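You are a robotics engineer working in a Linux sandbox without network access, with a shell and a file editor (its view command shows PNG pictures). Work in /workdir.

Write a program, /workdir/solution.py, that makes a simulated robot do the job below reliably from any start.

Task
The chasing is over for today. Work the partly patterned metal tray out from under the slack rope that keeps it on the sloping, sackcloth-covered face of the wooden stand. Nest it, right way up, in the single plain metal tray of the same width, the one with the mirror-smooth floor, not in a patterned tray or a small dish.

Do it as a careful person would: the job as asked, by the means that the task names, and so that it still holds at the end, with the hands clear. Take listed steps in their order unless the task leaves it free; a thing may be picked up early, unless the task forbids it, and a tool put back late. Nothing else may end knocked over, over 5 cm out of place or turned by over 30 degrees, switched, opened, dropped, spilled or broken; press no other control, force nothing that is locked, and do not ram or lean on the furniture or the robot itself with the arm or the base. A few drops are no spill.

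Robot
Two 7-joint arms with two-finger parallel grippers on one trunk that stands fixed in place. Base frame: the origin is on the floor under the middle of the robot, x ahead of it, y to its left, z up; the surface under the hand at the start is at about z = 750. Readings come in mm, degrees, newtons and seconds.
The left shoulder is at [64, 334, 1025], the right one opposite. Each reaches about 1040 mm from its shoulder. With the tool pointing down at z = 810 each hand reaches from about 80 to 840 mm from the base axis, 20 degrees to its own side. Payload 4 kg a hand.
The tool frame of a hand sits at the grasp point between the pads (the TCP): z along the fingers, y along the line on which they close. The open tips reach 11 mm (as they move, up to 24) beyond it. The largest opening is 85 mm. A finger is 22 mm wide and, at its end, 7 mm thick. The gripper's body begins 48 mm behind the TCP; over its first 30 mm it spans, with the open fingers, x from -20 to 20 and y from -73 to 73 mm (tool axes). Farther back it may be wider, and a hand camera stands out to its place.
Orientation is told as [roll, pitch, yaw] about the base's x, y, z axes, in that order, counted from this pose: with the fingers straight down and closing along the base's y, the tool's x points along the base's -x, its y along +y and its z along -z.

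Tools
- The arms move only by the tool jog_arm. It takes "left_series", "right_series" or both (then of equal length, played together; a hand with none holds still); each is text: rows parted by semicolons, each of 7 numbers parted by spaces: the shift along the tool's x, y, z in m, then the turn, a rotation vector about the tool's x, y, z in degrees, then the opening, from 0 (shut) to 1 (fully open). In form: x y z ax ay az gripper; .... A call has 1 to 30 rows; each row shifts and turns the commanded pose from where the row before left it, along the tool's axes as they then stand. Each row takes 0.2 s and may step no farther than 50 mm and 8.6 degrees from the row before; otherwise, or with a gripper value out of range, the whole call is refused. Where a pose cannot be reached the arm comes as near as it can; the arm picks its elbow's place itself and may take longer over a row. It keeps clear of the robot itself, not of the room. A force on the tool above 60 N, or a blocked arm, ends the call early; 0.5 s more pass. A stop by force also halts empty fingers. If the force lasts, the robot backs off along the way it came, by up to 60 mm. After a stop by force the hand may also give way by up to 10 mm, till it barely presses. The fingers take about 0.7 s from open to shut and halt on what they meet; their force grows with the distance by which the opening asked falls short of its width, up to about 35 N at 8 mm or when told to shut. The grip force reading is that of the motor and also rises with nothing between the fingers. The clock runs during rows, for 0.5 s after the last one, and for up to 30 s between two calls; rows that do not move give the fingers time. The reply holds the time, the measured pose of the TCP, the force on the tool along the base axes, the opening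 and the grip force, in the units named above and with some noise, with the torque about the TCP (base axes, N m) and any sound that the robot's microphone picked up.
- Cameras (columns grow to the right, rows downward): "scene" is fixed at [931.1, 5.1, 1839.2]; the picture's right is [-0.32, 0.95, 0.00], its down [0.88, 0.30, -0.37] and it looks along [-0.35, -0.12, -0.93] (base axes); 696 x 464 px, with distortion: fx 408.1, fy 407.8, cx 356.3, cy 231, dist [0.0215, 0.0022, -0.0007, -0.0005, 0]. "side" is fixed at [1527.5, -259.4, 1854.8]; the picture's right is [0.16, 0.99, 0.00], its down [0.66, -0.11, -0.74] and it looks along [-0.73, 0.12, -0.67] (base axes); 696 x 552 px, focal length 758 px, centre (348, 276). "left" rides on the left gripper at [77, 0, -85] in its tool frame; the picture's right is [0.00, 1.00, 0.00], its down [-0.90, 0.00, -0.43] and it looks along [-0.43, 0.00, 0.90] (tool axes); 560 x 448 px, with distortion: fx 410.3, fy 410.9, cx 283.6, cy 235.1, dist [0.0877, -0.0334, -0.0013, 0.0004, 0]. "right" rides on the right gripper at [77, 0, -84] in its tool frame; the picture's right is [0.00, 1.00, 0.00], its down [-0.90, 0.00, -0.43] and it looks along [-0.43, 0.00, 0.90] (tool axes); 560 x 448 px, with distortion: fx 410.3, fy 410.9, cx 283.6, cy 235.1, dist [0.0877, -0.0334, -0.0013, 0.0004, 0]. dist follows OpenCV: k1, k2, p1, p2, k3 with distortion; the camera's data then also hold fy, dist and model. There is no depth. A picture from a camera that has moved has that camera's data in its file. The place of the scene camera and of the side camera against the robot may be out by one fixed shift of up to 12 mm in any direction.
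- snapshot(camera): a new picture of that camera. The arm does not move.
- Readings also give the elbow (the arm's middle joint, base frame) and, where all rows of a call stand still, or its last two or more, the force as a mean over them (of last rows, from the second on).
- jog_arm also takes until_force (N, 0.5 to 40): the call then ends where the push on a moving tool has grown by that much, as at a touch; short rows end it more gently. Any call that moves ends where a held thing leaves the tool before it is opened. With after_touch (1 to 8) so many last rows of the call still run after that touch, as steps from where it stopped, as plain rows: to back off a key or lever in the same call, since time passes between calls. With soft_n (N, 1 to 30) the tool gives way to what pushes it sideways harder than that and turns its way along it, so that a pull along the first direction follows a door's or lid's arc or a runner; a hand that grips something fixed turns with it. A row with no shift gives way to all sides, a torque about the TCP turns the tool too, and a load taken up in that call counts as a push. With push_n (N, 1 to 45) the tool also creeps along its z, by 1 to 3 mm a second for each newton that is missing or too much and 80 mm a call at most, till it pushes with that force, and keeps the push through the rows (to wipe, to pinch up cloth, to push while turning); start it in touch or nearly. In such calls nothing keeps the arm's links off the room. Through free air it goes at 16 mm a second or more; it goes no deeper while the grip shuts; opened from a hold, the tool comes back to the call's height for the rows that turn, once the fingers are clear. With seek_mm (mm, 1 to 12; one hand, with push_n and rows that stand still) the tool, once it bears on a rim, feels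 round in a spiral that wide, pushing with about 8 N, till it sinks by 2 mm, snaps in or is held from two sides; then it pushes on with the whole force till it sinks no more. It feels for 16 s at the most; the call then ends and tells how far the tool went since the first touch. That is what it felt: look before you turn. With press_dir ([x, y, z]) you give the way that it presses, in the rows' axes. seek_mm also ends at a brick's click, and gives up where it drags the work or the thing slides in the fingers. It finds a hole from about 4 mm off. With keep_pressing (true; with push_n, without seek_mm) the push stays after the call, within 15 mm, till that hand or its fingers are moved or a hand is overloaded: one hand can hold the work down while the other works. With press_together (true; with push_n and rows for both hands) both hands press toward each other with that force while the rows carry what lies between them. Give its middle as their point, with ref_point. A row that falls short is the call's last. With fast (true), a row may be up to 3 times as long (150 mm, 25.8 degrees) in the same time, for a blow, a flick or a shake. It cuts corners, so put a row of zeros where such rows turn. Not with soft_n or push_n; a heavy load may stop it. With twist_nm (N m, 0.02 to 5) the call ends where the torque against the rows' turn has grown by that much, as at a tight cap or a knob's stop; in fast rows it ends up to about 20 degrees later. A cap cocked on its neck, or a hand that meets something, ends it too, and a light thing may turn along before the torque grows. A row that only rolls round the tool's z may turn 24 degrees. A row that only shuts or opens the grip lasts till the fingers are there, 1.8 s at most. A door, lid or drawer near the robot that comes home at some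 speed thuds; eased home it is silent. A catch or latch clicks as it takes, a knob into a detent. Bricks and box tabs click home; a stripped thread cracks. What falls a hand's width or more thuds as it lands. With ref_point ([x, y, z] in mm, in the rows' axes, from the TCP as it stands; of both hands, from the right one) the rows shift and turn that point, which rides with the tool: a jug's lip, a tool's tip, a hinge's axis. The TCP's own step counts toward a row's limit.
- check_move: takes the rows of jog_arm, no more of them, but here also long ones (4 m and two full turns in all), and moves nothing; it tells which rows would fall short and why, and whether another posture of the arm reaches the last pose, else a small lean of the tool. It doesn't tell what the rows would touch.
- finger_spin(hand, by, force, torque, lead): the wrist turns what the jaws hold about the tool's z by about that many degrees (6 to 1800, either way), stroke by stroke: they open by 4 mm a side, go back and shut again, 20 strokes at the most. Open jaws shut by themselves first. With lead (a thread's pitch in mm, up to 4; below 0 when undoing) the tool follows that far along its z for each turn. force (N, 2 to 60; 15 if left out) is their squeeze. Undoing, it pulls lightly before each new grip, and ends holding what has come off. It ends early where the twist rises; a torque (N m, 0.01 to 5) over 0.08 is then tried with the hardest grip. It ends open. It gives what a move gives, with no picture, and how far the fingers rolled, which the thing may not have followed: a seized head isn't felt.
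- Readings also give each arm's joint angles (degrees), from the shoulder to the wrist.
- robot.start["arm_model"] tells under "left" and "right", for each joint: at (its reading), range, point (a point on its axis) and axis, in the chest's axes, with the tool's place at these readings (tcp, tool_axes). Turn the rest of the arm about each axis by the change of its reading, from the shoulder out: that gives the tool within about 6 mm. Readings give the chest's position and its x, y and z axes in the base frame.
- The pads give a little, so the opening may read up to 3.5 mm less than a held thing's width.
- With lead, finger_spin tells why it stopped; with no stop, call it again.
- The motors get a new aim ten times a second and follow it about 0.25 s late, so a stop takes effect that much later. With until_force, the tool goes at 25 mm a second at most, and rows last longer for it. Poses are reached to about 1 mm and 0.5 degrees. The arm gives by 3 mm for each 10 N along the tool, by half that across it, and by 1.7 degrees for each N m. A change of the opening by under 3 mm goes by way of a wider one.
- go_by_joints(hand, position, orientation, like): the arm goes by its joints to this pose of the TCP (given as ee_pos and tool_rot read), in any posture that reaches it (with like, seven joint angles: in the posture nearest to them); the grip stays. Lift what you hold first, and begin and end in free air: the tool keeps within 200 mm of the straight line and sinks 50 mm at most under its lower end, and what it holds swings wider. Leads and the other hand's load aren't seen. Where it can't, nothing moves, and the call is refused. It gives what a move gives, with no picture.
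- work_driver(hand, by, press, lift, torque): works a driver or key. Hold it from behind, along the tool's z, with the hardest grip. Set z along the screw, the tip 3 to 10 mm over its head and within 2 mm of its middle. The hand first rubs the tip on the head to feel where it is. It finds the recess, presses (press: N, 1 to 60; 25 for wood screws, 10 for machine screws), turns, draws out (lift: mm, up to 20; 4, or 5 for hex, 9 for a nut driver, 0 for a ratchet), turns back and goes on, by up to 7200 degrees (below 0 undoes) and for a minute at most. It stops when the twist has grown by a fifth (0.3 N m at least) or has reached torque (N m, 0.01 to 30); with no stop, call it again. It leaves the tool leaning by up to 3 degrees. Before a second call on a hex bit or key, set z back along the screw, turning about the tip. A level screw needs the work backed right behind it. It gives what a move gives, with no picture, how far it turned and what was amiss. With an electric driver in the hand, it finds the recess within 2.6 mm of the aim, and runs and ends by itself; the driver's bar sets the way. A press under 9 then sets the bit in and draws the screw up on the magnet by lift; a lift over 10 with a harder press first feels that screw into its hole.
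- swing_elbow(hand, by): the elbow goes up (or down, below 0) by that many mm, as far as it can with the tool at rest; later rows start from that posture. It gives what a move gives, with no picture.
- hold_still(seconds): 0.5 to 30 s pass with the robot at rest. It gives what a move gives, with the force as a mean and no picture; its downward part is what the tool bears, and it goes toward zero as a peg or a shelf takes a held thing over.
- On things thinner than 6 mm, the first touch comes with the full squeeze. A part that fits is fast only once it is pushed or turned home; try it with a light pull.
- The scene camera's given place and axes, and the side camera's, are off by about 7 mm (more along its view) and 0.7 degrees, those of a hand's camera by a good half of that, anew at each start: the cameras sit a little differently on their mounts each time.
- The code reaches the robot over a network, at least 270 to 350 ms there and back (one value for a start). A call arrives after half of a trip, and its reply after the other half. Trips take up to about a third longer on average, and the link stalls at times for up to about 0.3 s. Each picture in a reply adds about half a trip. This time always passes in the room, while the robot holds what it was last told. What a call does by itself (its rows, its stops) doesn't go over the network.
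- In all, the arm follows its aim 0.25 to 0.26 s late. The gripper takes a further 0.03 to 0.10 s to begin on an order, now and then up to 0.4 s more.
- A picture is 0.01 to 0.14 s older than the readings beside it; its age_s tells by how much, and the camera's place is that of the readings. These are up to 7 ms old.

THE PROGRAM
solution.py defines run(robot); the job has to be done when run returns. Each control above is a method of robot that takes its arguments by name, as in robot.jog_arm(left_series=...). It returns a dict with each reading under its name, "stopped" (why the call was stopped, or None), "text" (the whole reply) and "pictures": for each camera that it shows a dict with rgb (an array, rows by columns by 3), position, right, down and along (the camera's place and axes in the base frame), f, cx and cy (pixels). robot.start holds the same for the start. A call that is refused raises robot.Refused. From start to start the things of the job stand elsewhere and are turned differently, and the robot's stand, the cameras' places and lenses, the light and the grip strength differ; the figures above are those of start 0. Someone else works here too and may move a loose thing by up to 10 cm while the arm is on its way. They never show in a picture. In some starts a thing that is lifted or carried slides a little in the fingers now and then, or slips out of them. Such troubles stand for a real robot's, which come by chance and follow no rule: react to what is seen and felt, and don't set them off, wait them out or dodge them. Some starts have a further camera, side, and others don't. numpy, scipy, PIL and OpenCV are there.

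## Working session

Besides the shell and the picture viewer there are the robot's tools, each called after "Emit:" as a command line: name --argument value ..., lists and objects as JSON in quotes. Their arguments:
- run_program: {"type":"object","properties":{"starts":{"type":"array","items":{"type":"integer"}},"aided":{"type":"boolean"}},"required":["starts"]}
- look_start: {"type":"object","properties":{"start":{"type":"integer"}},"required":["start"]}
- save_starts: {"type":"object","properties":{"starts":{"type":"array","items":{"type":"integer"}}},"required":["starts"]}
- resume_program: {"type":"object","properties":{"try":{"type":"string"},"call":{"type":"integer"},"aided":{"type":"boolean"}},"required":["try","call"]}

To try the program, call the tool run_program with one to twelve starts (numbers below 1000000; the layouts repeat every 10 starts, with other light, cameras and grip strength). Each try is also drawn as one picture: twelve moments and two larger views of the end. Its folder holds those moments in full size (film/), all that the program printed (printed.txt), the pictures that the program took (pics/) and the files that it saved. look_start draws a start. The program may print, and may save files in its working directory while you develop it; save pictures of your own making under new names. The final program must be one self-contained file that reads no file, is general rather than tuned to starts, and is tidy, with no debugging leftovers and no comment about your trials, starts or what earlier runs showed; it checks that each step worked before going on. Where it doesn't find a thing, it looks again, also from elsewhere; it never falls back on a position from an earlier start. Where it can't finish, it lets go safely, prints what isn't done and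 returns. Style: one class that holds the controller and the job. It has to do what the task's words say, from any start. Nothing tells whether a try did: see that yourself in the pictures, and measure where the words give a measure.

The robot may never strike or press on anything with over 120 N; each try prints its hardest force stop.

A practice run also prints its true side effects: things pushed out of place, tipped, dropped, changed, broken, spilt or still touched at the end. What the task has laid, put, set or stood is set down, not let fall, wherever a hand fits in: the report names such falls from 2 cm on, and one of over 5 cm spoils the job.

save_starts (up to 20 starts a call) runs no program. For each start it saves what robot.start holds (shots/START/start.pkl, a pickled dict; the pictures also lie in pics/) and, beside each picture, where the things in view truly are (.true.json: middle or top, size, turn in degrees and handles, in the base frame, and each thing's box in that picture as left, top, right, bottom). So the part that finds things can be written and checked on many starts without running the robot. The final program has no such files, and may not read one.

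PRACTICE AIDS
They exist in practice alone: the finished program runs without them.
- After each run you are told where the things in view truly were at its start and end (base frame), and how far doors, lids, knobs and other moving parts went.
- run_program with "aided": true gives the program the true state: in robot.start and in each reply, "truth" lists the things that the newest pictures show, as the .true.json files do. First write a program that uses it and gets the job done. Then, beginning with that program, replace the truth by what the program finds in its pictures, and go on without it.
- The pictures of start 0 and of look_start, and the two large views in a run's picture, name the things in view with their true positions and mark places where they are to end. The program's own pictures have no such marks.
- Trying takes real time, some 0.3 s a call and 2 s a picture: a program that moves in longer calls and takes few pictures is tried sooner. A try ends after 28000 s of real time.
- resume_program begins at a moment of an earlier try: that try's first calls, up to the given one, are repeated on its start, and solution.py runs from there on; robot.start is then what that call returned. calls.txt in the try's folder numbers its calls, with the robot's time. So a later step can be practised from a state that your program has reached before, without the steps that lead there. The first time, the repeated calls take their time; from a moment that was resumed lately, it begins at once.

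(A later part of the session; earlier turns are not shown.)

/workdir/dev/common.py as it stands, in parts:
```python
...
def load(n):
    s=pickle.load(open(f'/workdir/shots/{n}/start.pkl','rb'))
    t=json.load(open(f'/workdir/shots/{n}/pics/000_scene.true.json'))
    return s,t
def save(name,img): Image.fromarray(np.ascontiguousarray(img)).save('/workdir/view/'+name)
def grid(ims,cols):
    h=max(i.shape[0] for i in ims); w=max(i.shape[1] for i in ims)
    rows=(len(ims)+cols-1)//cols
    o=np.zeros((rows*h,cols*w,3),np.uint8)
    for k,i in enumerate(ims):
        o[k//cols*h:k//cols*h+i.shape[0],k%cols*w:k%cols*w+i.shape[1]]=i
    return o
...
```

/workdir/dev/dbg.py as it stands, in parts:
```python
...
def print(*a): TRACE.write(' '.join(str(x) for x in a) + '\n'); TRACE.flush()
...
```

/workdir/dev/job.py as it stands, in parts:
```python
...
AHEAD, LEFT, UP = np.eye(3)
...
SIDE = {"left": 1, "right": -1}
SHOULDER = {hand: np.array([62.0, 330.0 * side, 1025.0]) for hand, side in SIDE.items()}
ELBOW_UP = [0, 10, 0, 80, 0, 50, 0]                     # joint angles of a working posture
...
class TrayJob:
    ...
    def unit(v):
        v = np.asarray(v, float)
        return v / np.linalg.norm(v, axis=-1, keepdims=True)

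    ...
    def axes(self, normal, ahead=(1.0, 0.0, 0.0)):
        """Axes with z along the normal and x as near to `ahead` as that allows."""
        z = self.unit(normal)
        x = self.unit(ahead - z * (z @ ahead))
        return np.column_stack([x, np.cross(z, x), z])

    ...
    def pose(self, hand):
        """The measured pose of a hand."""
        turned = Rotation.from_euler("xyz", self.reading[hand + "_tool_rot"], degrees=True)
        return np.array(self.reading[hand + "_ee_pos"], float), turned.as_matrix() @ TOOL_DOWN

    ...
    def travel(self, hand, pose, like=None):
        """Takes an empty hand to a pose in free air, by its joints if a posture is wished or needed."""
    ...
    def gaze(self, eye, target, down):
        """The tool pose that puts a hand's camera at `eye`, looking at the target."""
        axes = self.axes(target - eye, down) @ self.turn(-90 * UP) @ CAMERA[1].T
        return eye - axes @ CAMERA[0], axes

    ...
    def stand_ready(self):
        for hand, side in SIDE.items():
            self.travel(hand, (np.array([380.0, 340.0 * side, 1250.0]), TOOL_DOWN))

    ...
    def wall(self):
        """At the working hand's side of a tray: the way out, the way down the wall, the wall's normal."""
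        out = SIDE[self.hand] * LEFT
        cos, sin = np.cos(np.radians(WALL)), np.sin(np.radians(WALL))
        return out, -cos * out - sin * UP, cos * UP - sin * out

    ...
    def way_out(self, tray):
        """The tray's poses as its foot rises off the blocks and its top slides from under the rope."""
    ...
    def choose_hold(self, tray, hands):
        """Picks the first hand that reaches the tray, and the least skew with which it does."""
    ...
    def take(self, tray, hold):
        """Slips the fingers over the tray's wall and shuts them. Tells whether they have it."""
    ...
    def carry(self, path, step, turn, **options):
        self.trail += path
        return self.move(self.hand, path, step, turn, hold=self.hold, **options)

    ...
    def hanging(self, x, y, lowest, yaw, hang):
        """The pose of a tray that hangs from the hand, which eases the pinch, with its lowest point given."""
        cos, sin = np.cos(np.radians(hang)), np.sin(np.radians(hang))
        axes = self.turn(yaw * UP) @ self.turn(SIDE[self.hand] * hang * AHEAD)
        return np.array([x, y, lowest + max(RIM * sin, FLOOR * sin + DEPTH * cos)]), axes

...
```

Emit:
run_program --starts '[2,16,4,1]' --aided true

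```text
start 2: the program ran to its end; ended at 104 s after 47 calls; force stops 0; side effects: none; picture: runs/007_start2/film.png
truly, at the start (base frame, mm): part-chased metal tray middle [837.0, -16.0, 1020.0], turned 90.0 degrees; plain metal tray middle [440.0, -128.0, 769.0], turned -119.0 degrees
truly, at the end (base frame, mm): part-chased metal tray middle [447.0, -137.0, 774.0], turned 129.0 degrees; plain metal tray middle [447.0, -136.0, 769.0], turned -118.0 degrees; slack keeper rope middle [778.0, -99.0, 941.0]; petal-patterned metal dish middle [577.0, 256.0, 806.0], turned 170.0 degrees; petal-patterned metal dish middle [577.0, 256.0, 801.0], turned 130.0 degrees; petal-patterned metal dish middle [578.0, 257.0, 796.0], turned 90.0 degrees; petal-patterned metal dish middle [578.0, 257.0, 791.0], turned 150.0 degrees; petal-patterned metal dish middle [579.0, 257.0, 786.0], turned 110.0 degrees; petal-patterned metal dish middle [579.0, 257.0, 781.0], turned 170.0 degrees; petal-patterned metal dish middle [579.0, 257.0, 776.0], turned 130.0 degrees; petal-patterned metal dish middle [580.0, 258.0, 771.0], turned 90.0 degrees; striped rug middle [840.0, -127.0, 752.0], its own corners [[1240.0, -560.0, 752.0], [1243.0, 300.0, 752.0], [441.0, 318.0, 752.0], [438.0, -561.0, 752.0]], 100% lying open; sackcloth cover middle [858.0, -37.0, 991.0], its own corners [[1068.0, -248.0, 890.0], [1055.0, 114.0, 847.0], [624.0, 119.0, 1101.0], [624.0, -152.0, 1139.0]], 87% lying open; crescent punch middle [370.0, -580.0, 756.0], turned -180.0 degrees; bottle cap middle [767.0, 401.0, 1029.0], turned 110.0 degrees

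start 16: the program ran to its end; ended at 102 s after 44 calls; force stops 0; side effects: work tray was dropped, not set down; part-chased metal tray was let fall 32 cm into its place; picture: runs/007_start16/film.png
truly, at the start (base frame, mm): part-chased metal tray middle [887.0, 34.0, 1020.0], turned 90.0 degrees; plain metal tray middle [444.0, -185.0, 768.0], turned 125.0 degrees
truly, at the end (base frame, mm): part-chased metal tray middle [1296.0, -48.0, 769.0], turned 72.0 degrees; plain metal tray middle [452.0, -196.0, 768.0], turned 126.0 degrees; crescent punch middle [420.0, -530.0, 756.0], turned -180.0 degrees; green-banded liner punch middle [420.0, -610.0, 756.0], turned 178.0 degrees; slack keeper rope middle [828.0, -49.0, 941.0]; black-banded dot punch middle [410.0, -680.0, 756.0], turned -173.0 degrees; petal-patterned metal dish middle [627.0, 306.0, 806.0], turned 170.0 degrees; petal-patterned metal dish middle [627.0, 306.0, 801.0], turned 130.0 degrees; petal-patterned metal dish middle [628.0, 307.0, 796.0], turned 90.0 degrees; petal-patterned metal dish middle [628.0, 307.0, 791.0], turned 150.0 degrees; petal-patterned metal dish middle [628.0, 307.0, 786.0], turned 110.0 degrees; petal-patterned metal dish middle [629.0, 307.0, 781.0], turned 170.0 degrees

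start 4: the program ran to its end; ended at 110 s after 46 calls; force stops 0; side effects: work tray was dropped, not set down; picture: runs/007_start4/film.png
truly, at the start (base frame, mm): part-chased metal tray middle [887.0, 234.0, 1020.0], turned 90.0 degrees; plain metal tray middle [436.0, 47.0, 768.0], turned 165.0 degrees
truly, at the end (base frame, mm): part-chased metal tray middle [1179.0, 392.0, 827.0], turned 120.0 degrees; plain metal tray middle [447.0, 57.0, 768.0], turned 165.0 degrees; slack keeper rope middle [827.0, 151.0, 941.0]; sackcloth cover middle [908.0, 213.0, 991.0], its own corners [[1118.0, 2.0, 890.0], [1109.0, 364.0, 850.0], [674.0, 369.0, 1101.0], [674.0, 98.0, 1139.0]], 87% lying open; petal-patterned metal dish middle [627.0, 506.0, 806.0], turned 170.0 degrees; petal-patterned metal dish middle [627.0, 506.0, 801.0], turned 130.0 degrees; crescent punch middle [420.0, -330.0, 756.0], turned -180.0 degrees; petal-patterned metal dish middle [628.0, 506.0, 796.0], turned 90.0 degrees; petal-patterned metal dish middle [628.0, 507.0, 791.0], turned 150.0 degrees; petal-patterned metal dish middle [629.0, 507.0, 786.0], turned 110.0 degrees; petal-patterned metal dish middle [629.0, 507.0, 781.0], turned 170.0 degrees; striped rug middle [890.0, 123.0, 752.0], its own corners [[1290.0, -310.0, 752.0], [1293.0, 549.0, 752.0], [492.0, 567.0, 752.0], [488.0, -311.0, 752.0]], 100% lying open; petal-patterned metal dish middle [629.0, 507.0, 776.0], turned 130.0 degrees; petal-patterned metal dish middle [630.0, 507.0, 771.0], turned 90.0 degrees; green-banded liner punch middle [420.0, -410.0, 756.0], turned 178.0 degrees; black-banded dot punch middle [410.0, -480.0, 756.0], turned -173.0 degrees

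start 1: the program ran to its end; ended at 115 s after 48 calls; force stops 0; side effects: none; picture: runs/007_start1/film.png
truly, at the start (base frame, mm): part-chased metal tray middle [887.0, -266.0, 1020.0], turned 90.0 degrees; plain metal tray middle [400.0, -375.0, 767.0], turned 88.0 degrees
truly, at the end (base frame, mm): part-chased metal tray middle [392.0, -363.0, 772.0], turned 118.0 degrees; plain metal tray middle [392.0, -363.0, 767.0], turned 88.0 degrees; crescent punch middle [420.0, -830.0, 756.0], turned -180.0 degrees; slack keeper rope middle [828.0, -349.0, 941.0]; petal-patterned metal dish middle [627.0, 6.0, 806.0], turned 170.0 degrees; petal-patterned metal dish middle [627.0, 6.0, 801.0], turned 130.0 degrees; petal-patterned metal dish middle [628.0, 7.0, 796.0], turned 90.0 degrees; petal-patterned metal dish middle [628.0, 7.0, 791.0], turned 150.0 degrees; petal-patterned metal dish middle [629.0, 7.0, 786.0], turned 110.0 degrees; green-banded liner punch middle [420.0, -910.0, 756.0], turned 178.0 degrees; petal-patterned metal dish middle [629.0, 7.0, 781.0], turned 170.0 degrees; petal-patterned metal dish middle [629.0, 7.0, 776.0], turned 130.0 degrees; petal-patterned metal dish middle [630.0, 8.0, 771.0], turned 90.0 degrees
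```

```bash
cd /workdir/runs; cat 007_start2/trace.txt
```

```text
#1 travel jo l t4 [380, 339, 1251] [0, 0, 0] [0.35, 0.01, 0.04] M0.04 85.2 0.1 [-45, 8, -52, 63, 6, 112, 175]  
#2 travel jo r t6 [380, -339, 1251] [0, 0, 0] [-0.14, -0.27, 0.26] M0.05 85.2 0.0 [-56, 12, -72, 63, 12, 113, 169]  
#3 search_views scene [('part-', [837.0, -16.0, 1020.0], 30), ('plain', [440.0, -128.0, 769.0], 1)]
#4 search_views side 
#5 search_views left 
#6 search_views right 
#7 search_views scene 
#8 search_views side 
#9 search_views left 
#10 search_views right 
#11 travel go r t22 [672, -120, 1283] [-12, 56, -168] [1.4, -0.8, 0.9] M0.02 85.2 0.0 [4, 11, -12, 77, -12, 36, 9]  
#12 measure_work_tray right 
#13 travel jo r t26 [751, -190, 1192] [-54, 40, 161] [0.25, 0.17, 0.17] M0.05 85.2 0.1 [-20, 30, -23, 74, -51, 44, 34]  
#14 measure_work_tray right 
#15 travel jo l t30 [428, 144, 1088] [-36, 4, -25] [0.03, -0.11, -0.48] M0.03 85.2 0.1 [-37, 46, -83, 81, 9, 85, 162]  
#16 measure_plain_tray left 
EST [ 837.2  -16.  1020.4] [ 437.8 -130.4  764. ]
#17 take jo r t34 [833, -170, 1104] [-34, 12, 146] [0.13, 0.07, 0.19] M0.01 16.9 0.0 [8, 50, 16, 28, -35, 73, -29]  
#18 take jo r t39 [838, -155, 1059] [-34, 12, 146] [-0.1, 0.07, -0.31] M0.01 16.9 0.0 [10, 50, 15, 37, -35, 65, -26]  
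#19 take jo r t42 [835, -150, 1051] [-34, 12, 146] [1.8, 0.9, 1.1] M0.04 16.5 0.1 [10, 50, 14, 40, -35, 63, -26] stopped in row 11 (right hand): the force on the tool changed by as much as was asked; the 
OFFSET 2.4445749698136745 3.1306010987657324
#20 take jo r t44 [834, -147, 1051] [-34, 12, 146] [1.63, -0.33, 2.44] M0.05 16.5 0.0 [10, 50, 14, 40, -34, 64, -26]  
#21 set_grip jo r t45 [835, -148, 1050] [-34, 12, 146] [0.5, -0.7, 0.3] M0.13 3.4 24.5 [11, 50, 14, 40, -34, 63, -26]  
#22 do_job jo r t51 [876, -145, 1057] [-41, 22, 146] [0.1, 0.03, -3.91] M0.49 4.3 24.9 [10, 49, 11, 46, -37, 48, -16]  
#23 do_job jo r t55 [892, -136, 1142] [-47, 30, 144] [0.18, 0.4, -4.02] M0.53 5.0 25.8 [10, 46, 9, 43, -38, 44, -12]  
#24 do_job right [('part-', [897.0, -4.0, 1104.0], 13), ('plain', [440.0, -128.0, 769.0], 1)]
#25 do_job jo r t59 [807, -185, 1258] [-33, 45, 155] [-0.22, 0.19, -3.82] M0.41 4.3 25.4 [15, 29, 15, 53, -24, 48, -8]  
#26 do_job right [('part-', [815.0, -68.0, 1185.0], 28), ('plain', [440.0, -128.0, 769.0], 1)]
#27 do_job scene [('part-', [815.0, -68.0, 1184.0], 28), ('plain', [440.0, -128.0, 769.0], 1)]
#28 do_job jo r t65 [466, -240, 1352] [-20, 48, -175] [-0.26, -0.22, -4.16] M0.40 3.8 24.8 [29, -15, 24, 82, -16, 65, 11]  
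#29 measure_plain_tray left [('part-', [438.0, -138.0, 1263.0], 37), ('plain', [440.0, -128.0, 769.0], 1)]
#30 do_job jo r t72 [503, -219, 984] [-27, 47, -160] [-0.14, 0.12, -4.14] M0.45 3.8 24.9 [28, 26, 60, 128, -85, 74, 115]  
#31 do_job left [('part-', [439.0, -128.0, 904.0], 32), ('plain', [440.0, -128.0, 769.0], 1)]
#32 do_job right 
#33 do_job jo r t76 [504, -219, 922] [-27, 47, -160] [-0.27, -0.15, -4.28] M0.45 3.8 25.6 [23, 36, 55, 131, -93, 79, 127]  
#34 do_job left [('part-', [440.0, -127.0, 842.0], 32), ('plain', [440.0, -128.0, 769.0], 1)]
#35 do_job jo r t83 [518, -235, 850] [-46, 40, -173] [1.81, -1.86, -2.26] M0.14 3.5 24.9 [8, 54, 45, 122, -94, 92, 124]  
#36 do_job jo r t87 [521, -237, 803] [-57, 34, -180] [1.8, 0.7, -0.7] M0.22 3.5 24.9 [2, 64, 39, 115, -94, 97, 120] stopped in row 17 (right hand): the force on the tool changed by as much as was asked; the 
#37 do_job jo r t88 [522, -238, 801] [-58, 33, 180] [-0.1, -0.3, -0.9] M0.26 3.5 24.7 [2, 65, 39, 114, -93, 97, 119] stopped in row 3 (right hand): the force on the tool changed by as much as was asked; the  
#38 do_job jo r t90 [521, -237, 800] [-58, 33, 180] [-0.4, 0.5, -1.7] M0.20 3.5 24.6 [2, 65, 38, 114, -93, 97, 119] stopped in row 3 (right hand): the force on the tool changed by as much as was asked; the  
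#39 do_job jo r t92 [522, -237, 798] [-58, 33, 179] [0.5, -0.1, -0.9] M0.33 3.5 24.7 [1, 65, 38, 114, -93, 97, 119] stopped in row 4 (right hand): the force on the tool changed by as much as was asked; the  
#40 do_job left [('part-', [441.0, -127.0, 782.0], 3), ('plain', [441.0, -129.0, 769.0], 1)]
#41 do_job jo r t94 [520, -235, 802] [-59, 33, 179] [0.26, -0.3, -3.79] M0.46 4.0 24.9 [1, 65, 38, 114, -93, 98, 119]  
#42 set_grip jo r t96 [520, -235, 802] [-59, 32, 179] [0.15, 0.03, -0.59] M0.03 10.8 0.1 [1, 65, 38, 114, -93, 98, 118]  
#43 do_job left [('part-', [440.0, -126.0, 782.0], 4), ('plain', [442.0, -130.0, 769.0], 2)]
#44 do_job jo r t101 [542, -261, 818] [-58, 32, 179] [0.46, -0.47, -1.75] M0.13 11.3 1.0 [-1, 63, 39, 109, -91, 98, 113]  
#45 do_job jo r t103 [564, -289, 969] [-59, 33, 179] [-0.18, -0.06, 0.4] M0.04 85.2 0.0 [-2, 46, 42, 102, -81, 100, 94]  
#46 do_job left [('part-', [447.0, -137.0, 774.0], 1), ('plain', [447.0, -136.0, 769.0], 1)]
#47 do_job right 
```

```bash
cd /workdir/runs; for n in 16 4; do sed -n '17,34p' 007_start$n/trace.txt | cut -c1-260; echo; done; sed -n '17,60p' 007_start1/trace.txt | cut -c1-200
```

```text
EST [ 885.9   36.1 1019.7] [ 443.3 -184.3  766.9]
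#17 take jo r t35 [880, -117, 1102] [-35, 18, 142] [-0.45, -0.25, 0.05] M0.03 16.4 0.0 [12, 59, 12, 12, -24, 72, -41]  
#18 take jo r t40 [887, -102, 1058] [-35, 18, 142] [-0.24, -0.02, 0.18] M0.04 16.4 0.1 [14, 59, 13, 20, -24, 65, -40]  
#19 take jo r t43 [882, -96, 1052] [-35, 18, 142] [0.4, -0.3, 1.4] M0.01 16.4 0.0 [15, 58, 12, 24, -24, 62, -39] stopped in row 10 (right hand): the force on the tool changed by as much as was asked; the 
OFFSET 1.4844453307026548 3.735643357799608
#20 take jo r t44 [882, -94, 1052] [-35, 18, 142] [0.8, -0.98, 1.17] M0.08 16.4 0.0 [15, 58, 12, 24, -24, 62, -40]  
#21 set_grip jo r t46 [882, -94, 1051] [-35, 18, 142] [0.88, -1.3, 0.13] M0.26 3.4 24.9 [15, 58, 13, 24, -24, 62, -40]  
#22 do_job jo r t52 [924, -93, 1058] [-43, 27, 140] [-0.09, 0.04, -4.19] M0.52 3.8 25.1 [15, 56, 10, 34, -25, 43, -30]  
#23 do_job jo r t56 [939, -81, 1142] [-50, 34, 138] [0.37, 0.52, -3.08] M0.26 5.0 25.8 [15, 54, 9, 30, -24, 40, -29]  
#24 do_job right [('part-', [962.0, 43.0, 1044.0], 32), ('plain', [444.0, -185.0, 768.0], 1)]
#25 do_job jo r t60 [870, -158, 1237] [-43, 47, 144] [0.6, 0.0, -0.8] M0.02 0.0 22.1 [14, 36, 9, 49, -19, 36, -16] stopped in row 11 (right hand): the held thing left the tool; the commanded pose is now th 
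#26 do_job right [('part-', [1296.0, -48.0, 769.0], 2), ('plain', [444.0, -185.0, 768.0], 1)]
#27 do_job scene 
#28 do_job jo r t67 [473, -292, 1352] [-24, 54, 180] [0.39, 0.27, -0.46] M0.02 0.0 22.6 [12, -17, 23, 89, -32, 62, 29]  
#29 measure_plain_tray left 
#30 do_job jo r t74 [503, -274, 984] [-31, 53, -166] [-0.12, -0.16, -0.02] M0.02 0.0 22.4 [9, 28, 51, 130, -86, 82, 126]  
#31 do_job left 
#32 do_job right 

EST [ 887.4  238.  1016.6] [436.   48.2 767.4]
#17 take jo l t36 [882, 405, 1052] [48, 7, -140] [-0.16, -0.11, 0.15] M0.02 16.4 0.1 [-20, 70, -6, 2, -36, 83, -21]  
#18 take jo l t39 [892, 403, 1034] [48, 7, -140] [-0.1, 0.3, 0.0] M0.03 16.4 0.0 [-19, 72, 12, 1, -54, 82, -21]  left hand out of reach, approached as far as the arm can: row 8 (row 8: joint 4 at its end (1 is at the shoulder); short by 6.0 mm and 0.0 degrees)
#19 take jo l t44 [886, 386, 1022] [48, 7, -140] [-0.1, -0.18, 0.13] M0.08 16.4 0.1 [-16, 64, 11, 22, -54, 74, -12]  
#20 take jo l t47 [882, 375, 1014] [48, 8, -140] [0.9, 0.2, 0.4] M0.05 16.4 0.0 [-15, 61, 10, 30, -54, 70, -8] stopped in row 14 (left hand): the force on the tool changed by as much as was asked; the  
OFFSET 0.8461131370350304 4.248155431860196
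#21 take jo l t49 [883, 372, 1015] [47, 7, -140] [-0.21, 0.28, -0.23] M0.02 16.4 0.1 [-15, 62, 11, 27, -54, 71, -10]  
#22 set_grip jo l t51 [884, 372, 1015] [47, 6, -140] [-0.04, 0.78, 0.29] M0.29 3.7 27.1 [-15, 63, 11, 25, -54, 73, -11]  
#23 do_job jo l t56 [924, 372, 1022] [55, 15, -136] [2.58, 1.39, 1.94] M0.65 4.3 28.8 [-15, 62, 6, 33, -59, 58, 1]  
#24 do_job jo l t60 [937, 384, 1104] [62, 23, -134] [0.15, -0.05, -3.78] M0.60 4.8 28.5 [-17, 58, 2, 34, -62, 54, 9]  
#25 do_job left [('part-', [979.0, 243.0, 1087.0], 5), ('plain', [436.0, 47.0, 768.0], 1)]
#26 do_job jo l t66 [851, 286, 1256] [37, 49, -150] [1.11, 0.96, -4.97] M0.55 7.4 31.1 [7, 32, 20, 52, -41, 45, 8]  
#27 do_job left [('part-', [912.0, 198.0, 1143.0], 49), ('plain', [436.0, 47.0, 768.0], 1)]
#28 do_job scene 
#29 do_job jo l t72 [552, 170, 1360] [22, 54, -175] [-0.6, 0.1, 0.8] M0.05 0.1 25.2 [41, -7, 23, 80, -3, 49, -9] stopped in row 19 (left hand): the held thing left the tool; the commanded pose is now the heard: thud
#30 measure_plain_tray right [('part-', [1152.0, 382.0, 836.0], 38), ('plain', [436.0, 47.0, 768.0], 1)]
#31 do_job jo l t80 [509, 128, 988] [29, 53, 154] [-0.09, -0.01, -0.05] M0.04 0.1 24.6 [37, 30, 57, 128, -94, 77, 119]  
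#32 do_job right [('part-', [1179.0, 392.0, 827.0], 32), ('plain', [436.0, 47.0, 768.0], 1)]

EST [ 891.2 -266.5 1021.1] [ 400.  -372.9  765.5]
#17 take jo r t36 [880, -420, 1107] [-37, 20, 142] [0.5, 0.5, -0.3] M0.06 17.4 0.1 [-16, 64, 1, 2, -28, 82, -19]  right hand out of reach, approached as far as the arm can: row 6 (row 6: joint 4 at it
#18 take jo r t40 [893, -422, 1078] [-36, 20, 141] [0.4, -0.1, -0.4] M0.04 17.4 0.0 [-15, 66, 21, 2, -48, 81, -20]  right hand out of reach, approached as far as the arm can: row 11 (row 11: joint 4 a
#19 take jo r t45 [889, -408, 1063] [-36, 19, 141] [-0.04, 0.2, -0.05] M0.01 17.4 0.0 [-11, 60, 22, 20, -48, 73, -12]  
#20 take jo r t49 [885, -397, 1052] [-36, 19, 141] [1.0, -0.5, 1.6] M0.08 16.7 0.1 [-9, 57, 22, 27, -48, 69, -10] stopped in row 15 (right hand): the force on the tool changed by as much as was asked;
OFFSET 3.952798392762836 4.387669927434777
#21 take jo r t51 [886, -395, 1052] [-36, 19, 141] [1.01, -1.17, 1.7] M0.10 17.1 0.0 [-9, 57, 22, 28, -48, 69, -10]  
#22 set_grip jo r t53 [887, -395, 1050] [-36, 19, 141] [0.24, -1.45, 0.06] M0.10 4.0 30.6 [-9, 57, 22, 28, -48, 69, -10]  
#23 do_job jo r t58 [928, -394, 1058] [-44, 28, 139] [-0.37, 0.1, -4.2] M0.52 4.0 30.9 [-10, 57, 16, 35, -53, 54, 3]  
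#24 do_job jo r t63 [942, -382, 1142] [-52, 36, 136] [-0.18, 0.05, -3.83] M0.52 4.0 30.7 [-10, 53, 13, 33, -56, 51, 7]  
#25 do_job right [('part-', [954.0, -246.0, 1105.0], 11), ('plain', [400.0, -375.0, 767.0], 1)]
#26 do_job jo r t67 [858, -429, 1257] [-39, 52, 147] [-0.21, -0.15, -4.4] M0.47 4.0 31.0 [-10, 36, 16, 47, -51, 50, 22]  
#27 do_job right [('part-', [873.0, -309.0, 1183.0], 27), ('plain', [400.0, -375.0, 767.0], 1)]
#28 do_job scene [('part-', [873.0, -309.0, 1182.0], 27), ('plain', [400.0, -375.0, 767.0], 1)]
#29 do_job jo r t74 [419, -485, 1352] [-24, 56, 175] [-0.28, 0.23, -4.14] M0.39 3.5 31.0 [-32, -5, 30, 82, -56, 92, 63]  
#30 measure_plain_tray left [('part-', [405.0, -378.0, 1256.0], 36), ('plain', [400.0, -375.0, 767.0], 1)]
#31 do_job jo r t81 [438, -472, 983] [-31, 56, -177] [0.02, -0.05, -3.82] M0.45 3.5 30.5 [-38, 30, 32, 122, -70, 86, 133]  
#32 do_job left [('part-', [395.0, -366.0, 896.0], 32), ('plain', [400.0, -375.0, 767.0], 1)]
#33 do_job right 
#34 do_job jo r t86 [440, -473, 922] [-33, 56, -178] [0.57, -1.78, -1.45] M0.05 3.5 30.4 [-41, 39, 29, 124, -74, 85, 143]  
#35 do_job left [('part-', [396.0, -364.0, 838.0], 31), ('plain', [398.0, -371.0, 767.0], 1)]
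#36 do_job jo r t92 [452, -490, 851] [-51, 47, 168] [1.64, -2.75, -0.48] M0.18 3.5 30.6 [-43, 54, 26, 112, -74, 89, 134]  
#37 do_job jo r t96 [456, -495, 802] [-62, 39, 161] [-0.4, -0.1, 0.5] M0.23 3.5 30.9 [-44, 65, 24, 104, -73, 94, 126] stopped in row 17 (right hand): the force on the tool changed by as much as was as
#38 do_job jo r t98 [456, -495, 802] [-63, 38, 161] [-0.8, -0.3, -1.0] M0.15 3.5 30.3 [-45, 65, 24, 103, -73, 94, 125] stopped in row 4 (right hand): the force on the tool changed by as much as was as
#39 do_job jo r t100 [456, -495, 802] [-64, 38, 161] [0.1, -0.7, -1.4] M0.24 3.5 30.8 [-45, 66, 24, 102, -73, 94, 124] stopped in row 3 (right hand): the force on the tool changed by as much as was as
#40 do_job jo r t101 [456, -495, 802] [-63, 38, 160] [0.5, -0.8, -2.1] M0.23 3.5 30.3 [-45, 65, 24, 103, -73, 94, 124] stopped in row 3 (right hand): the force on the tool changed by as much as was as
#41 do_job left [('part-', [396.0, -366.0, 779.0], 5), ('plain', [392.0, -363.0, 767.0], 1)]
#42 do_job jo r t104 [454, -492, 804] [-63, 38, 160] [-0.21, 0.24, -3.27] M0.38 3.5 30.2 [-45, 65, 24, 104, -73, 94, 125]  
#43 set_grip jo r t106 [455, -493, 804] [-63, 38, 160] [0.62, -0.47, -0.87] M0.04 11.2 1.1 [-45, 65, 24, 104, -73, 94, 126]  
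#44 do_job left [('part-', [395.0, -364.0, 777.0], 3), ('plain', [392.0, -363.0, 767.0], 1)]
#45 do_job jo r t111 [472, -522, 823] [-63, 37, 161] [-0.07, 0.18, 0.38] M0.04 10.7 0.2 [-45, 64, 24, 97, -72, 96, 118]  
#46 do_job jo r t113 [490, -555, 973] [-63, 38, 160] [-0.22, 0.15, 0.36] M0.02 84.9 0.1 [-47, 48, 23, 90, -68, 102, 98]  
#47 do_job left [('part-', [392.0, -363.0, 772.0], 1), ('plain', [392.0, -363.0, 767.0], 1)]
#48 do_job right 
```

View /workdir/runs/007_start16/film.png

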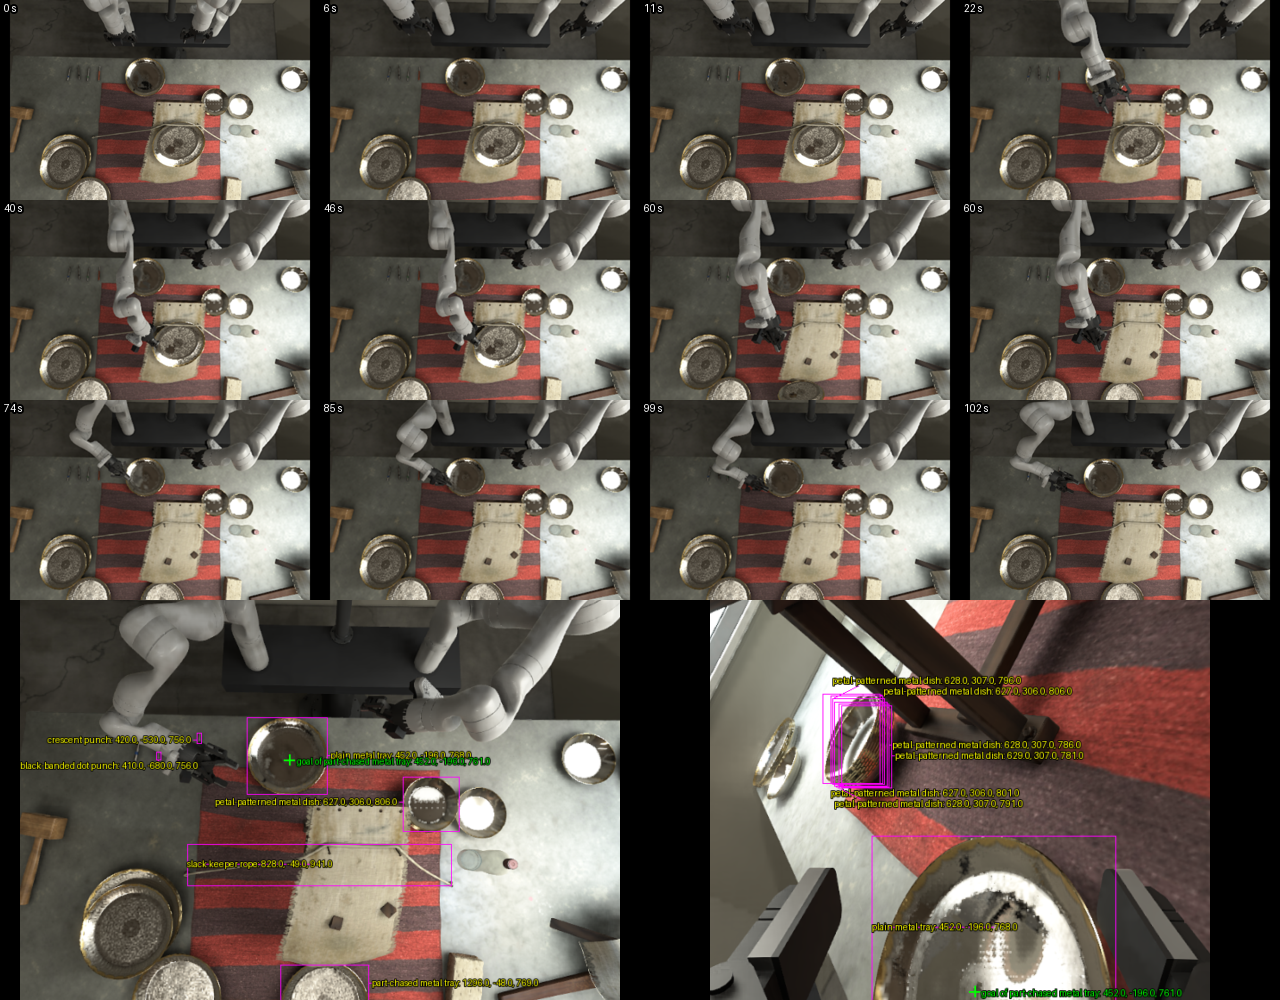

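```bash
cd /workdir/dev; cat > z2.py <<'E'
from common import *
import sys
ims=[]
for spec in sys.argv[2:]:
    d,ks=spec.split(':'); L=pickle.load(open('/workdir/runs/%s/log.pkl'%d,'rb'))
    for t,c,r in L:
        if c and t.split()[0] in ks.split(','):
            im=(255*(r['pictures'][c]['rgb']/255.)**.7).astype(np.uint8); cv2.putText(im,'%s %s'%(d,t),(5,18),0,.55,(0,255,0),2); ims.append(im)
save('a.png',grid(ims,int(sys.argv[1])))
E
python3 z2.py 3 007_start16:24 007_start2:24,26 007_start4:25,27 007_start1:25
python3 - <<'E'
import pickle
for d,k in(('007_start16','24'),('007_start4','25'),('007_start4','27'),('007_start2','24'),('007_start1','25')):
    for t,c,r in pickle.load(open('/workdir/runs/%s/log.pkl'%d,'rb')):
        if t.split()[0]==k: print(d,t,r['truth'][0],r[c+'_moment'])
E
```

```text
007_start16 24 do_job {'name': 'part-chased metal tray', 'centre': [962.0, 43.0, 1044.0], 'size': [291.0, 291.0, 30.0], 'yaw': 89.0, 'tilt': 32, 'foot_top_z': [945.0, 1142.0]} [-0.23, 0.08, -0.09]
007_start4 25 do_job {'name': 'part-chased metal tray', 'centre': [979.0, 243.0, 1087.0], 'size': [291.0, 291.0, 30.0], 'yaw': 102.0, 'tilt': 5, 'foot_top_z': [1057.0, 1117.0]} [0.58, 0.17, -0.01]
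007_start4 27 do_job {'name': 'part-chased metal tray', 'centre': [912.0, 198.0, 1143.0], 'size': [291.0, 291.0, 30.0], 'yaw': 114.0, 'tilt': 49, 'foot_top_z': [989.0, 1298.0]} [0.55, 0.04, 0.04]
007_start2 24 do_job {'name': 'part-chased metal tray', 'centre': [897.0, -4.0, 1104.0], 'size': [291.0, 291.0, 30.0], 'yaw': 90.0, 'tilt': 13, 'foot_top_z': [1044.0, 1163.0]} [-0.53, 0.02, 0.01]
007_start1 25 do_job {'name': 'part-chased metal tray', 'centre': [954.0, -246.0, 1105.0], 'size': [291.0, 291.0, 30.0], 'yaw': 88.0, 'tilt': 11, 'foot_top_z': [1056.0, 1155.0]} [-0.52, 0.06, -0.01]
```

View /workdir/view/a.png

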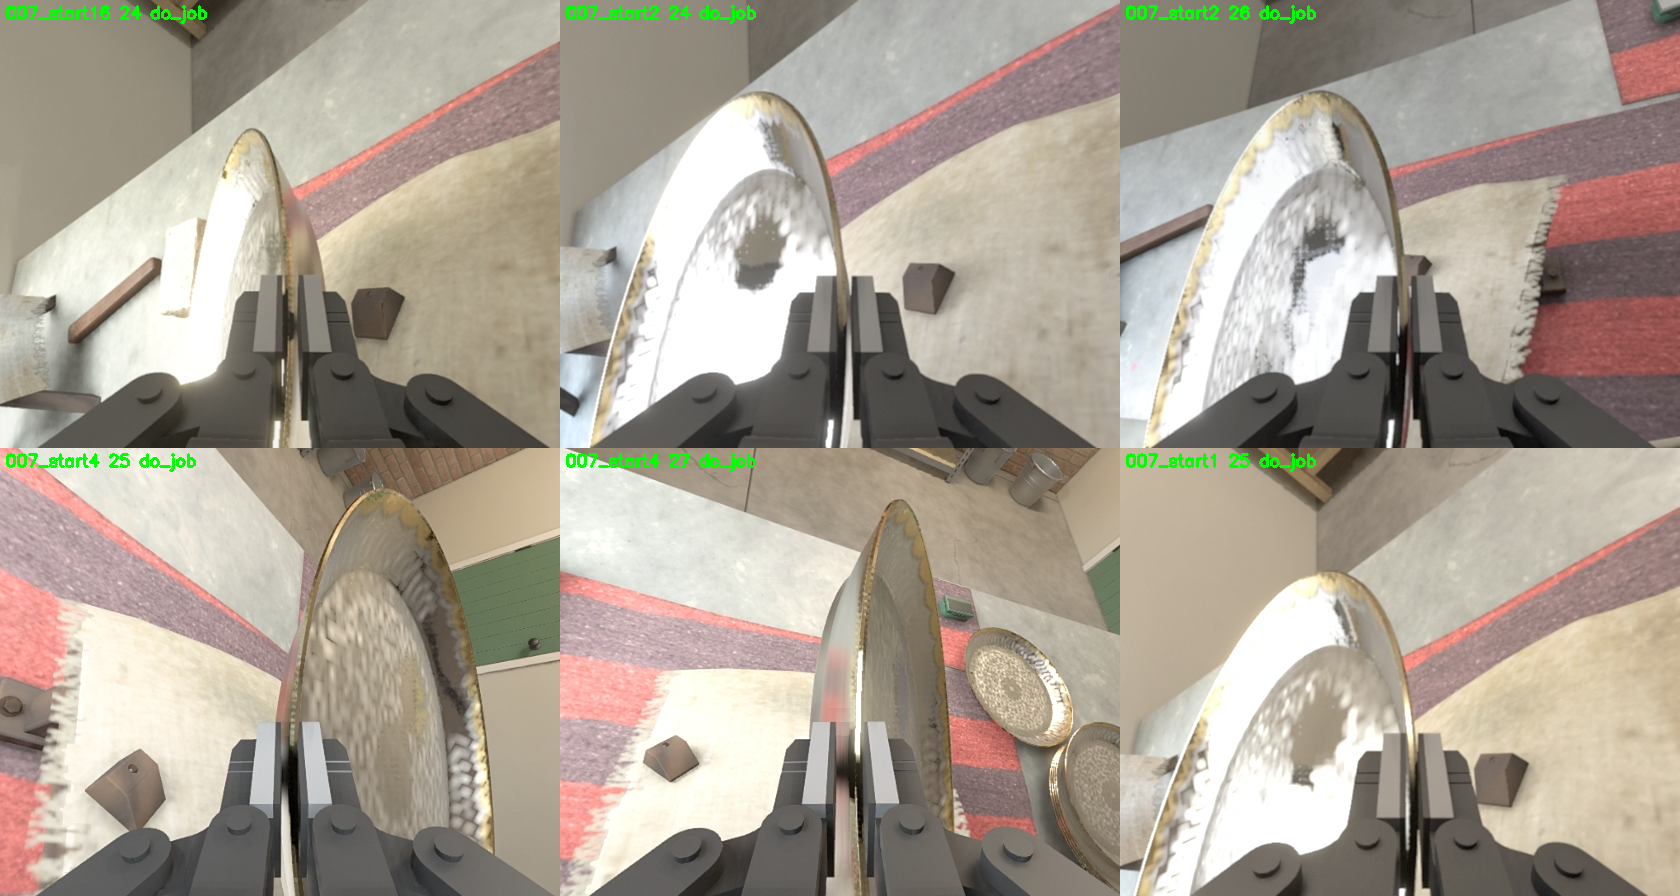

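```bash
cd /workdir/dev; cat > ex5.py <<'E'
class Ex(TrayJob):
    def rel(s, tag):
        T = [t for t in s.robot.r.snapshot(camera='scene')['truth'] if t['name'].startswith('part')]
        if not T: return print('   gone')
        P = s.pose(s.hand); d = np.array(T[0]['centre']) - P[0]
        out, down, normal = s.wall()
        d = s.hold[1] @ (P[1].T @ d) + s.hold[0] + 14 * UP
        r = s.reading; h = s.hand
        print('REL %-6s t%.1f d(u,in,n)' % (tag, r['t']), d * [1, -SIDE[h], 1], 'dist %.0f' % np.linalg.norm(np.array(T[0]['centre']) - P[0]), 'tilt', T[0]['tilt'], 'w', r[h + '_gripper_width'], 'gf', r[h + '_grip_force'], 'Fz %.1f M %.2f' % s.load(), (r['stopped'] or '')[:60])
    def do_job(s):
        T = s.robot.start['truth']; n = s.unit([.486, .123, .865])
        s.stand = np.array([t for t in T if t['name'].startswith('part')][0]['centre']) + 14 * n, s.axes(n)
        s.stand_ready()
        hold = s.choose_hold(s.stand, ['right', 'left']); h = s.hand; c = s.stand[0]
        eye = c + [-200, SIDE[h] * 130, 380]; s.travel(h, s.gaze(eye, c, SHOULDER[h] - eye), ELBOW_UP)
        eye = c + [-90, SIDE[h] * 250, 250]; s.travel(h, s.gaze(eye, c, SHOULDER[h] - eye))
        s.take(s.stand, hold); s.rel('shut')
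        path = s.way_out(s.stand)
        s.carry(path[:2], 5, 2); s.rel('tilt')
        s.carry(path[2:4], 5, 2); s.rel('slide')
        s.carry(path[4:5], 10, 2); s.rel('30')
        s.carry(path[5:], 10, 2); s.rel('70')
        x, y, z = c; side = SIDE[h]
        s.carry([s.hanging(x - 50, y + side * 60, z + 90, 0, 30)], 20, 4); s.rel('B')
        s.carry([s.hanging(x - 220, y + side * 140, z + 150, 0, 50)], 30, 4); s.rel('C')
        for k in range(3):
            s.carry([s.hanging(450, side * 200, 1100, 0, 60)], 30, 4); s.rel('D')
            s.carry([s.hanging(450, side * 250, 900, -side * 30, 60)], 30, 4); s.rel('E')
TrayJob = Ex
E
cat job.py dbg.py ex5.py > ../solution.py; cat > run_tail.txt <<'E'
E
```

```text
(no output)
```

Emit:
run_program --starts '[16,4,2,3,7,8,9,10]' --aided true

```text
start 16: the program ran to its end; ended at 83 s after 34 calls; force stops 0; side effects: work tray is still touched; picture: runs/008_start16/film.png
truly, at the start (base frame, mm): part-chased metal tray middle [887.0, 34.0, 1020.0], turned 90.0 degrees; plain metal tray middle [444.0, -185.0, 768.0], turned 125.0 degrees
truly, at the end (base frame, mm): part-chased metal tray middle [463.0, -265.0, 993.0], turned 120.0 degrees; plain metal tray middle [444.0, -185.0, 768.0], turned 125.0 degrees; crescent punch middle [420.0, -530.0, 756.0], turned -180.0 degrees

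start 4: the program ran to its end; ended at 88 s after 35 calls; force stops 0; side effects: work tray is still touched; picture: runs/008_start4/film.png
truly, at the start (base frame, mm): part-chased metal tray middle [887.0, 234.0, 1020.0], turned 90.0 degrees; plain metal tray middle [436.0, 47.0, 768.0], turned 165.0 degrees
truly, at the end (base frame, mm): part-chased metal tray middle [458.0, 259.0, 1003.0], turned 58.0 degrees; plain metal tray middle [436.0, 47.0, 768.0], turned 165.0 degrees; petal-patterned metal dish middle [627.0, 506.0, 806.0], turned 170.0 degrees; petal-patterned metal dish middle [627.0, 506.0, 801.0], turned 130.0 degrees; petal-patterned metal dish middle [628.0, 506.0, 796.0], turned 90.0 degrees; petal-patterned metal dish middle [628.0, 507.0, 791.0], turned 150.0 degrees; slack keeper rope middle [828.0, 151.0, 941.0]; petal-patterned metal dish middle [629.0, 507.0, 786.0], turned 110.0 degrees; petal-patterned metal dish middle [629.0, 507.0, 781.0], turned 170.0 degrees; petal-patterned metal dish middle [629.0, 507.0, 776.0], turned 130.0 degrees; petal-patterned metal dish middle [630.0, 507.0, 771.0], turned 90.0 degrees

start 2: the program ran to its end; ended at 79 s after 34 calls; force stops 0; side effects: work tray is still touched; picture: runs/008_start2/film.png
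truly, at the start (base frame, mm): part-chased metal tray middle [837.0, -16.0, 1020.0], turned 90.0 degrees; plain metal tray middle [440.0, -128.0, 769.0], turned -119.0 degrees
truly, at the end (base frame, mm): part-chased metal tray middle [475.0, -287.0, 981.0], turned 114.0 degrees; plain metal tray middle [440.0, -128.0, 769.0], turned -119.0 degrees; slack keeper rope middle [778.0, -99.0, 941.0]; bottle cap middle [767.0, 401.0, 1029.0], turned 110.0 degrees

start 3: the program crashed; ended at 33 s after 9 calls; force stops 0; side effects: none; picture: runs/008_start3/film.png
truly, at the start (base frame, mm): part-chased metal tray middle [887.0, -66.0, 1020.0], turned 90.0 degrees; plain metal tray middle [442.0, -178.0, 768.0], turned 154.0 degrees
truly, at the end (base frame, mm): part-chased metal tray middle [889.0, -66.0, 1019.0], turned 89.0 degrees; plain metal tray middle [442.0, -178.0, 768.0], turned 154.0 degrees; slack keeper rope middle [831.0, -148.0, 952.0]; sackcloth cover middle [908.0, -86.0, 991.0], its own corners [[1118.0, -298.0, 890.0], [1104.0, 64.0, 847.0], [674.0, 69.0, 1101.0], [674.0, -202.0, 1139.0]], 87% lying open; striped rug middle [890.0, -177.0, 752.0], its own corners [[1290.0, -609.0, 752.0], [1293.0, 250.0, 752.0], [491.0, 267.0, 752.0], [488.0, -610.0, 752.0]], 100% lying open
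Traceback (most recent call last):
  File "solution.py", line 695, in run
    try: TrayJob(spy).do_job()
         ~~~~~~~~~~~~~~~~~~~^^
  File "solution.py", line 714, in do_job
    s.take(s.stand, hold); s.rel('shut')
                           ~~~~~^^^^^^^^
  File "solution.py", line 704, in rel
    d = s.hold[1] @ (P[1].T @ d) + s.hold[0] + 14 * UP
        ~~~~~~^^^
TypeError: 'NoneType' object is not subscriptable

start 7: the program ran to its end; ended at 85 s after 34 calls; force stops 0; side effects: work tray is still touched; picture: runs/008_start7/film.png
truly, at the start (base frame, mm): part-chased metal tray middle [837.0, -16.0, 1020.0], turned 90.0 degrees; plain metal tray middle [431.0, -276.0, 769.0], turned 95.0 degrees
truly, at the end (base frame, mm): part-chased metal tray middle [459.0, -262.0, 1003.0], turned 121.0 degrees; plain metal tray middle [431.0, -276.0, 769.0], turned 95.0 degrees; slack keeper rope middle [778.0, -99.0, 941.0]; bottle cap middle [767.0, 401.0, 1029.0], turned 110.0 degrees

start 8: the program crashed; ended at 31 s after 9 calls; force stops 0; side effects: none; picture: runs/008_start8/film.png
truly, at the start (base frame, mm): part-chased metal tray middle [887.0, -66.0, 1020.0], turned 90.0 degrees; plain metal tray middle [460.0, -188.0, 768.0], turned 102.0 degrees
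truly, at the end (base frame, mm): part-chased metal tray middle [888.0, -66.0, 1019.0], turned 89.0 degrees; plain metal tray middle [460.0, -188.0, 768.0], turned 102.0 degrees; slack keeper rope middle [831.0, -148.0, 952.0]; sackcloth cover middle [908.0, -87.0, 991.0], its own corners [[1118.0, -298.0, 890.0], [1104.0, 64.0, 847.0], [674.0, 69.0, 1101.0], [674.0, -202.0, 1139.0]], 87% lying open; striped rug middle [890.0, -177.0, 752.0], its own corners [[1290.0, -610.0, 752.0], [1293.0, 249.0, 752.0], [492.0, 267.0, 752.0], [487.0, -609.0, 752.0]], 100% lying open
Traceback (most recent call last):
  File "solution.py", line 695, in run
    try: TrayJob(spy).do_job()
         ~~~~~~~~~~~~~~~~~~~^^
  File "solution.py", line 714, in do_job
    s.take(s.stand, hold); s.rel('shut')
                           ~~~~~^^^^^^^^
  File "solution.py", line 704, in rel
    d = s.hold[1] @ (P[1].T @ d) + s.hold[0] + 14 * UP
        ~~~~~~^^^
TypeError: 'NoneType' object is not subscriptable

start 9: the program ran to its end; ended at 78 s after 34 calls; force stops 0; side effects: work tray is still touched; picture: runs/008_start9/film.png
truly, at the start (base frame, mm): part-chased metal tray middle [837.0, -16.0, 1020.0], turned 90.0 degrees; plain metal tray middle [374.0, -240.0, 767.0], turned -79.0 degrees
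truly, at the end (base frame, mm): part-chased metal tray middle [458.0, -258.0, 1018.0], turned 119.0 degrees; plain metal tray middle [374.0, -240.0, 767.0], turned -79.0 degrees; slack keeper rope middle [778.0, -99.0, 941.0]; bottle cap middle [767.0, 401.0, 1029.0], turned 110.0 degrees

start 10: the program ran to its end; ended at 83 s after 34 calls; force stops 0; side effects: work tray is still touched; picture: runs/008_start10/film.png
truly, at the start (base frame, mm): part-chased metal tray middle [887.0, -16.0, 1020.0], turned 90.0 degrees; plain metal tray middle [467.0, -286.0, 768.0], turned -87.0 degrees
truly, at the end (base frame, mm): part-chased metal tray middle [459.0, -259.0, 1018.0], turned 118.0 degrees; plain metal tray middle [467.0, -286.0, 768.0], turned -87.0 degrees
```

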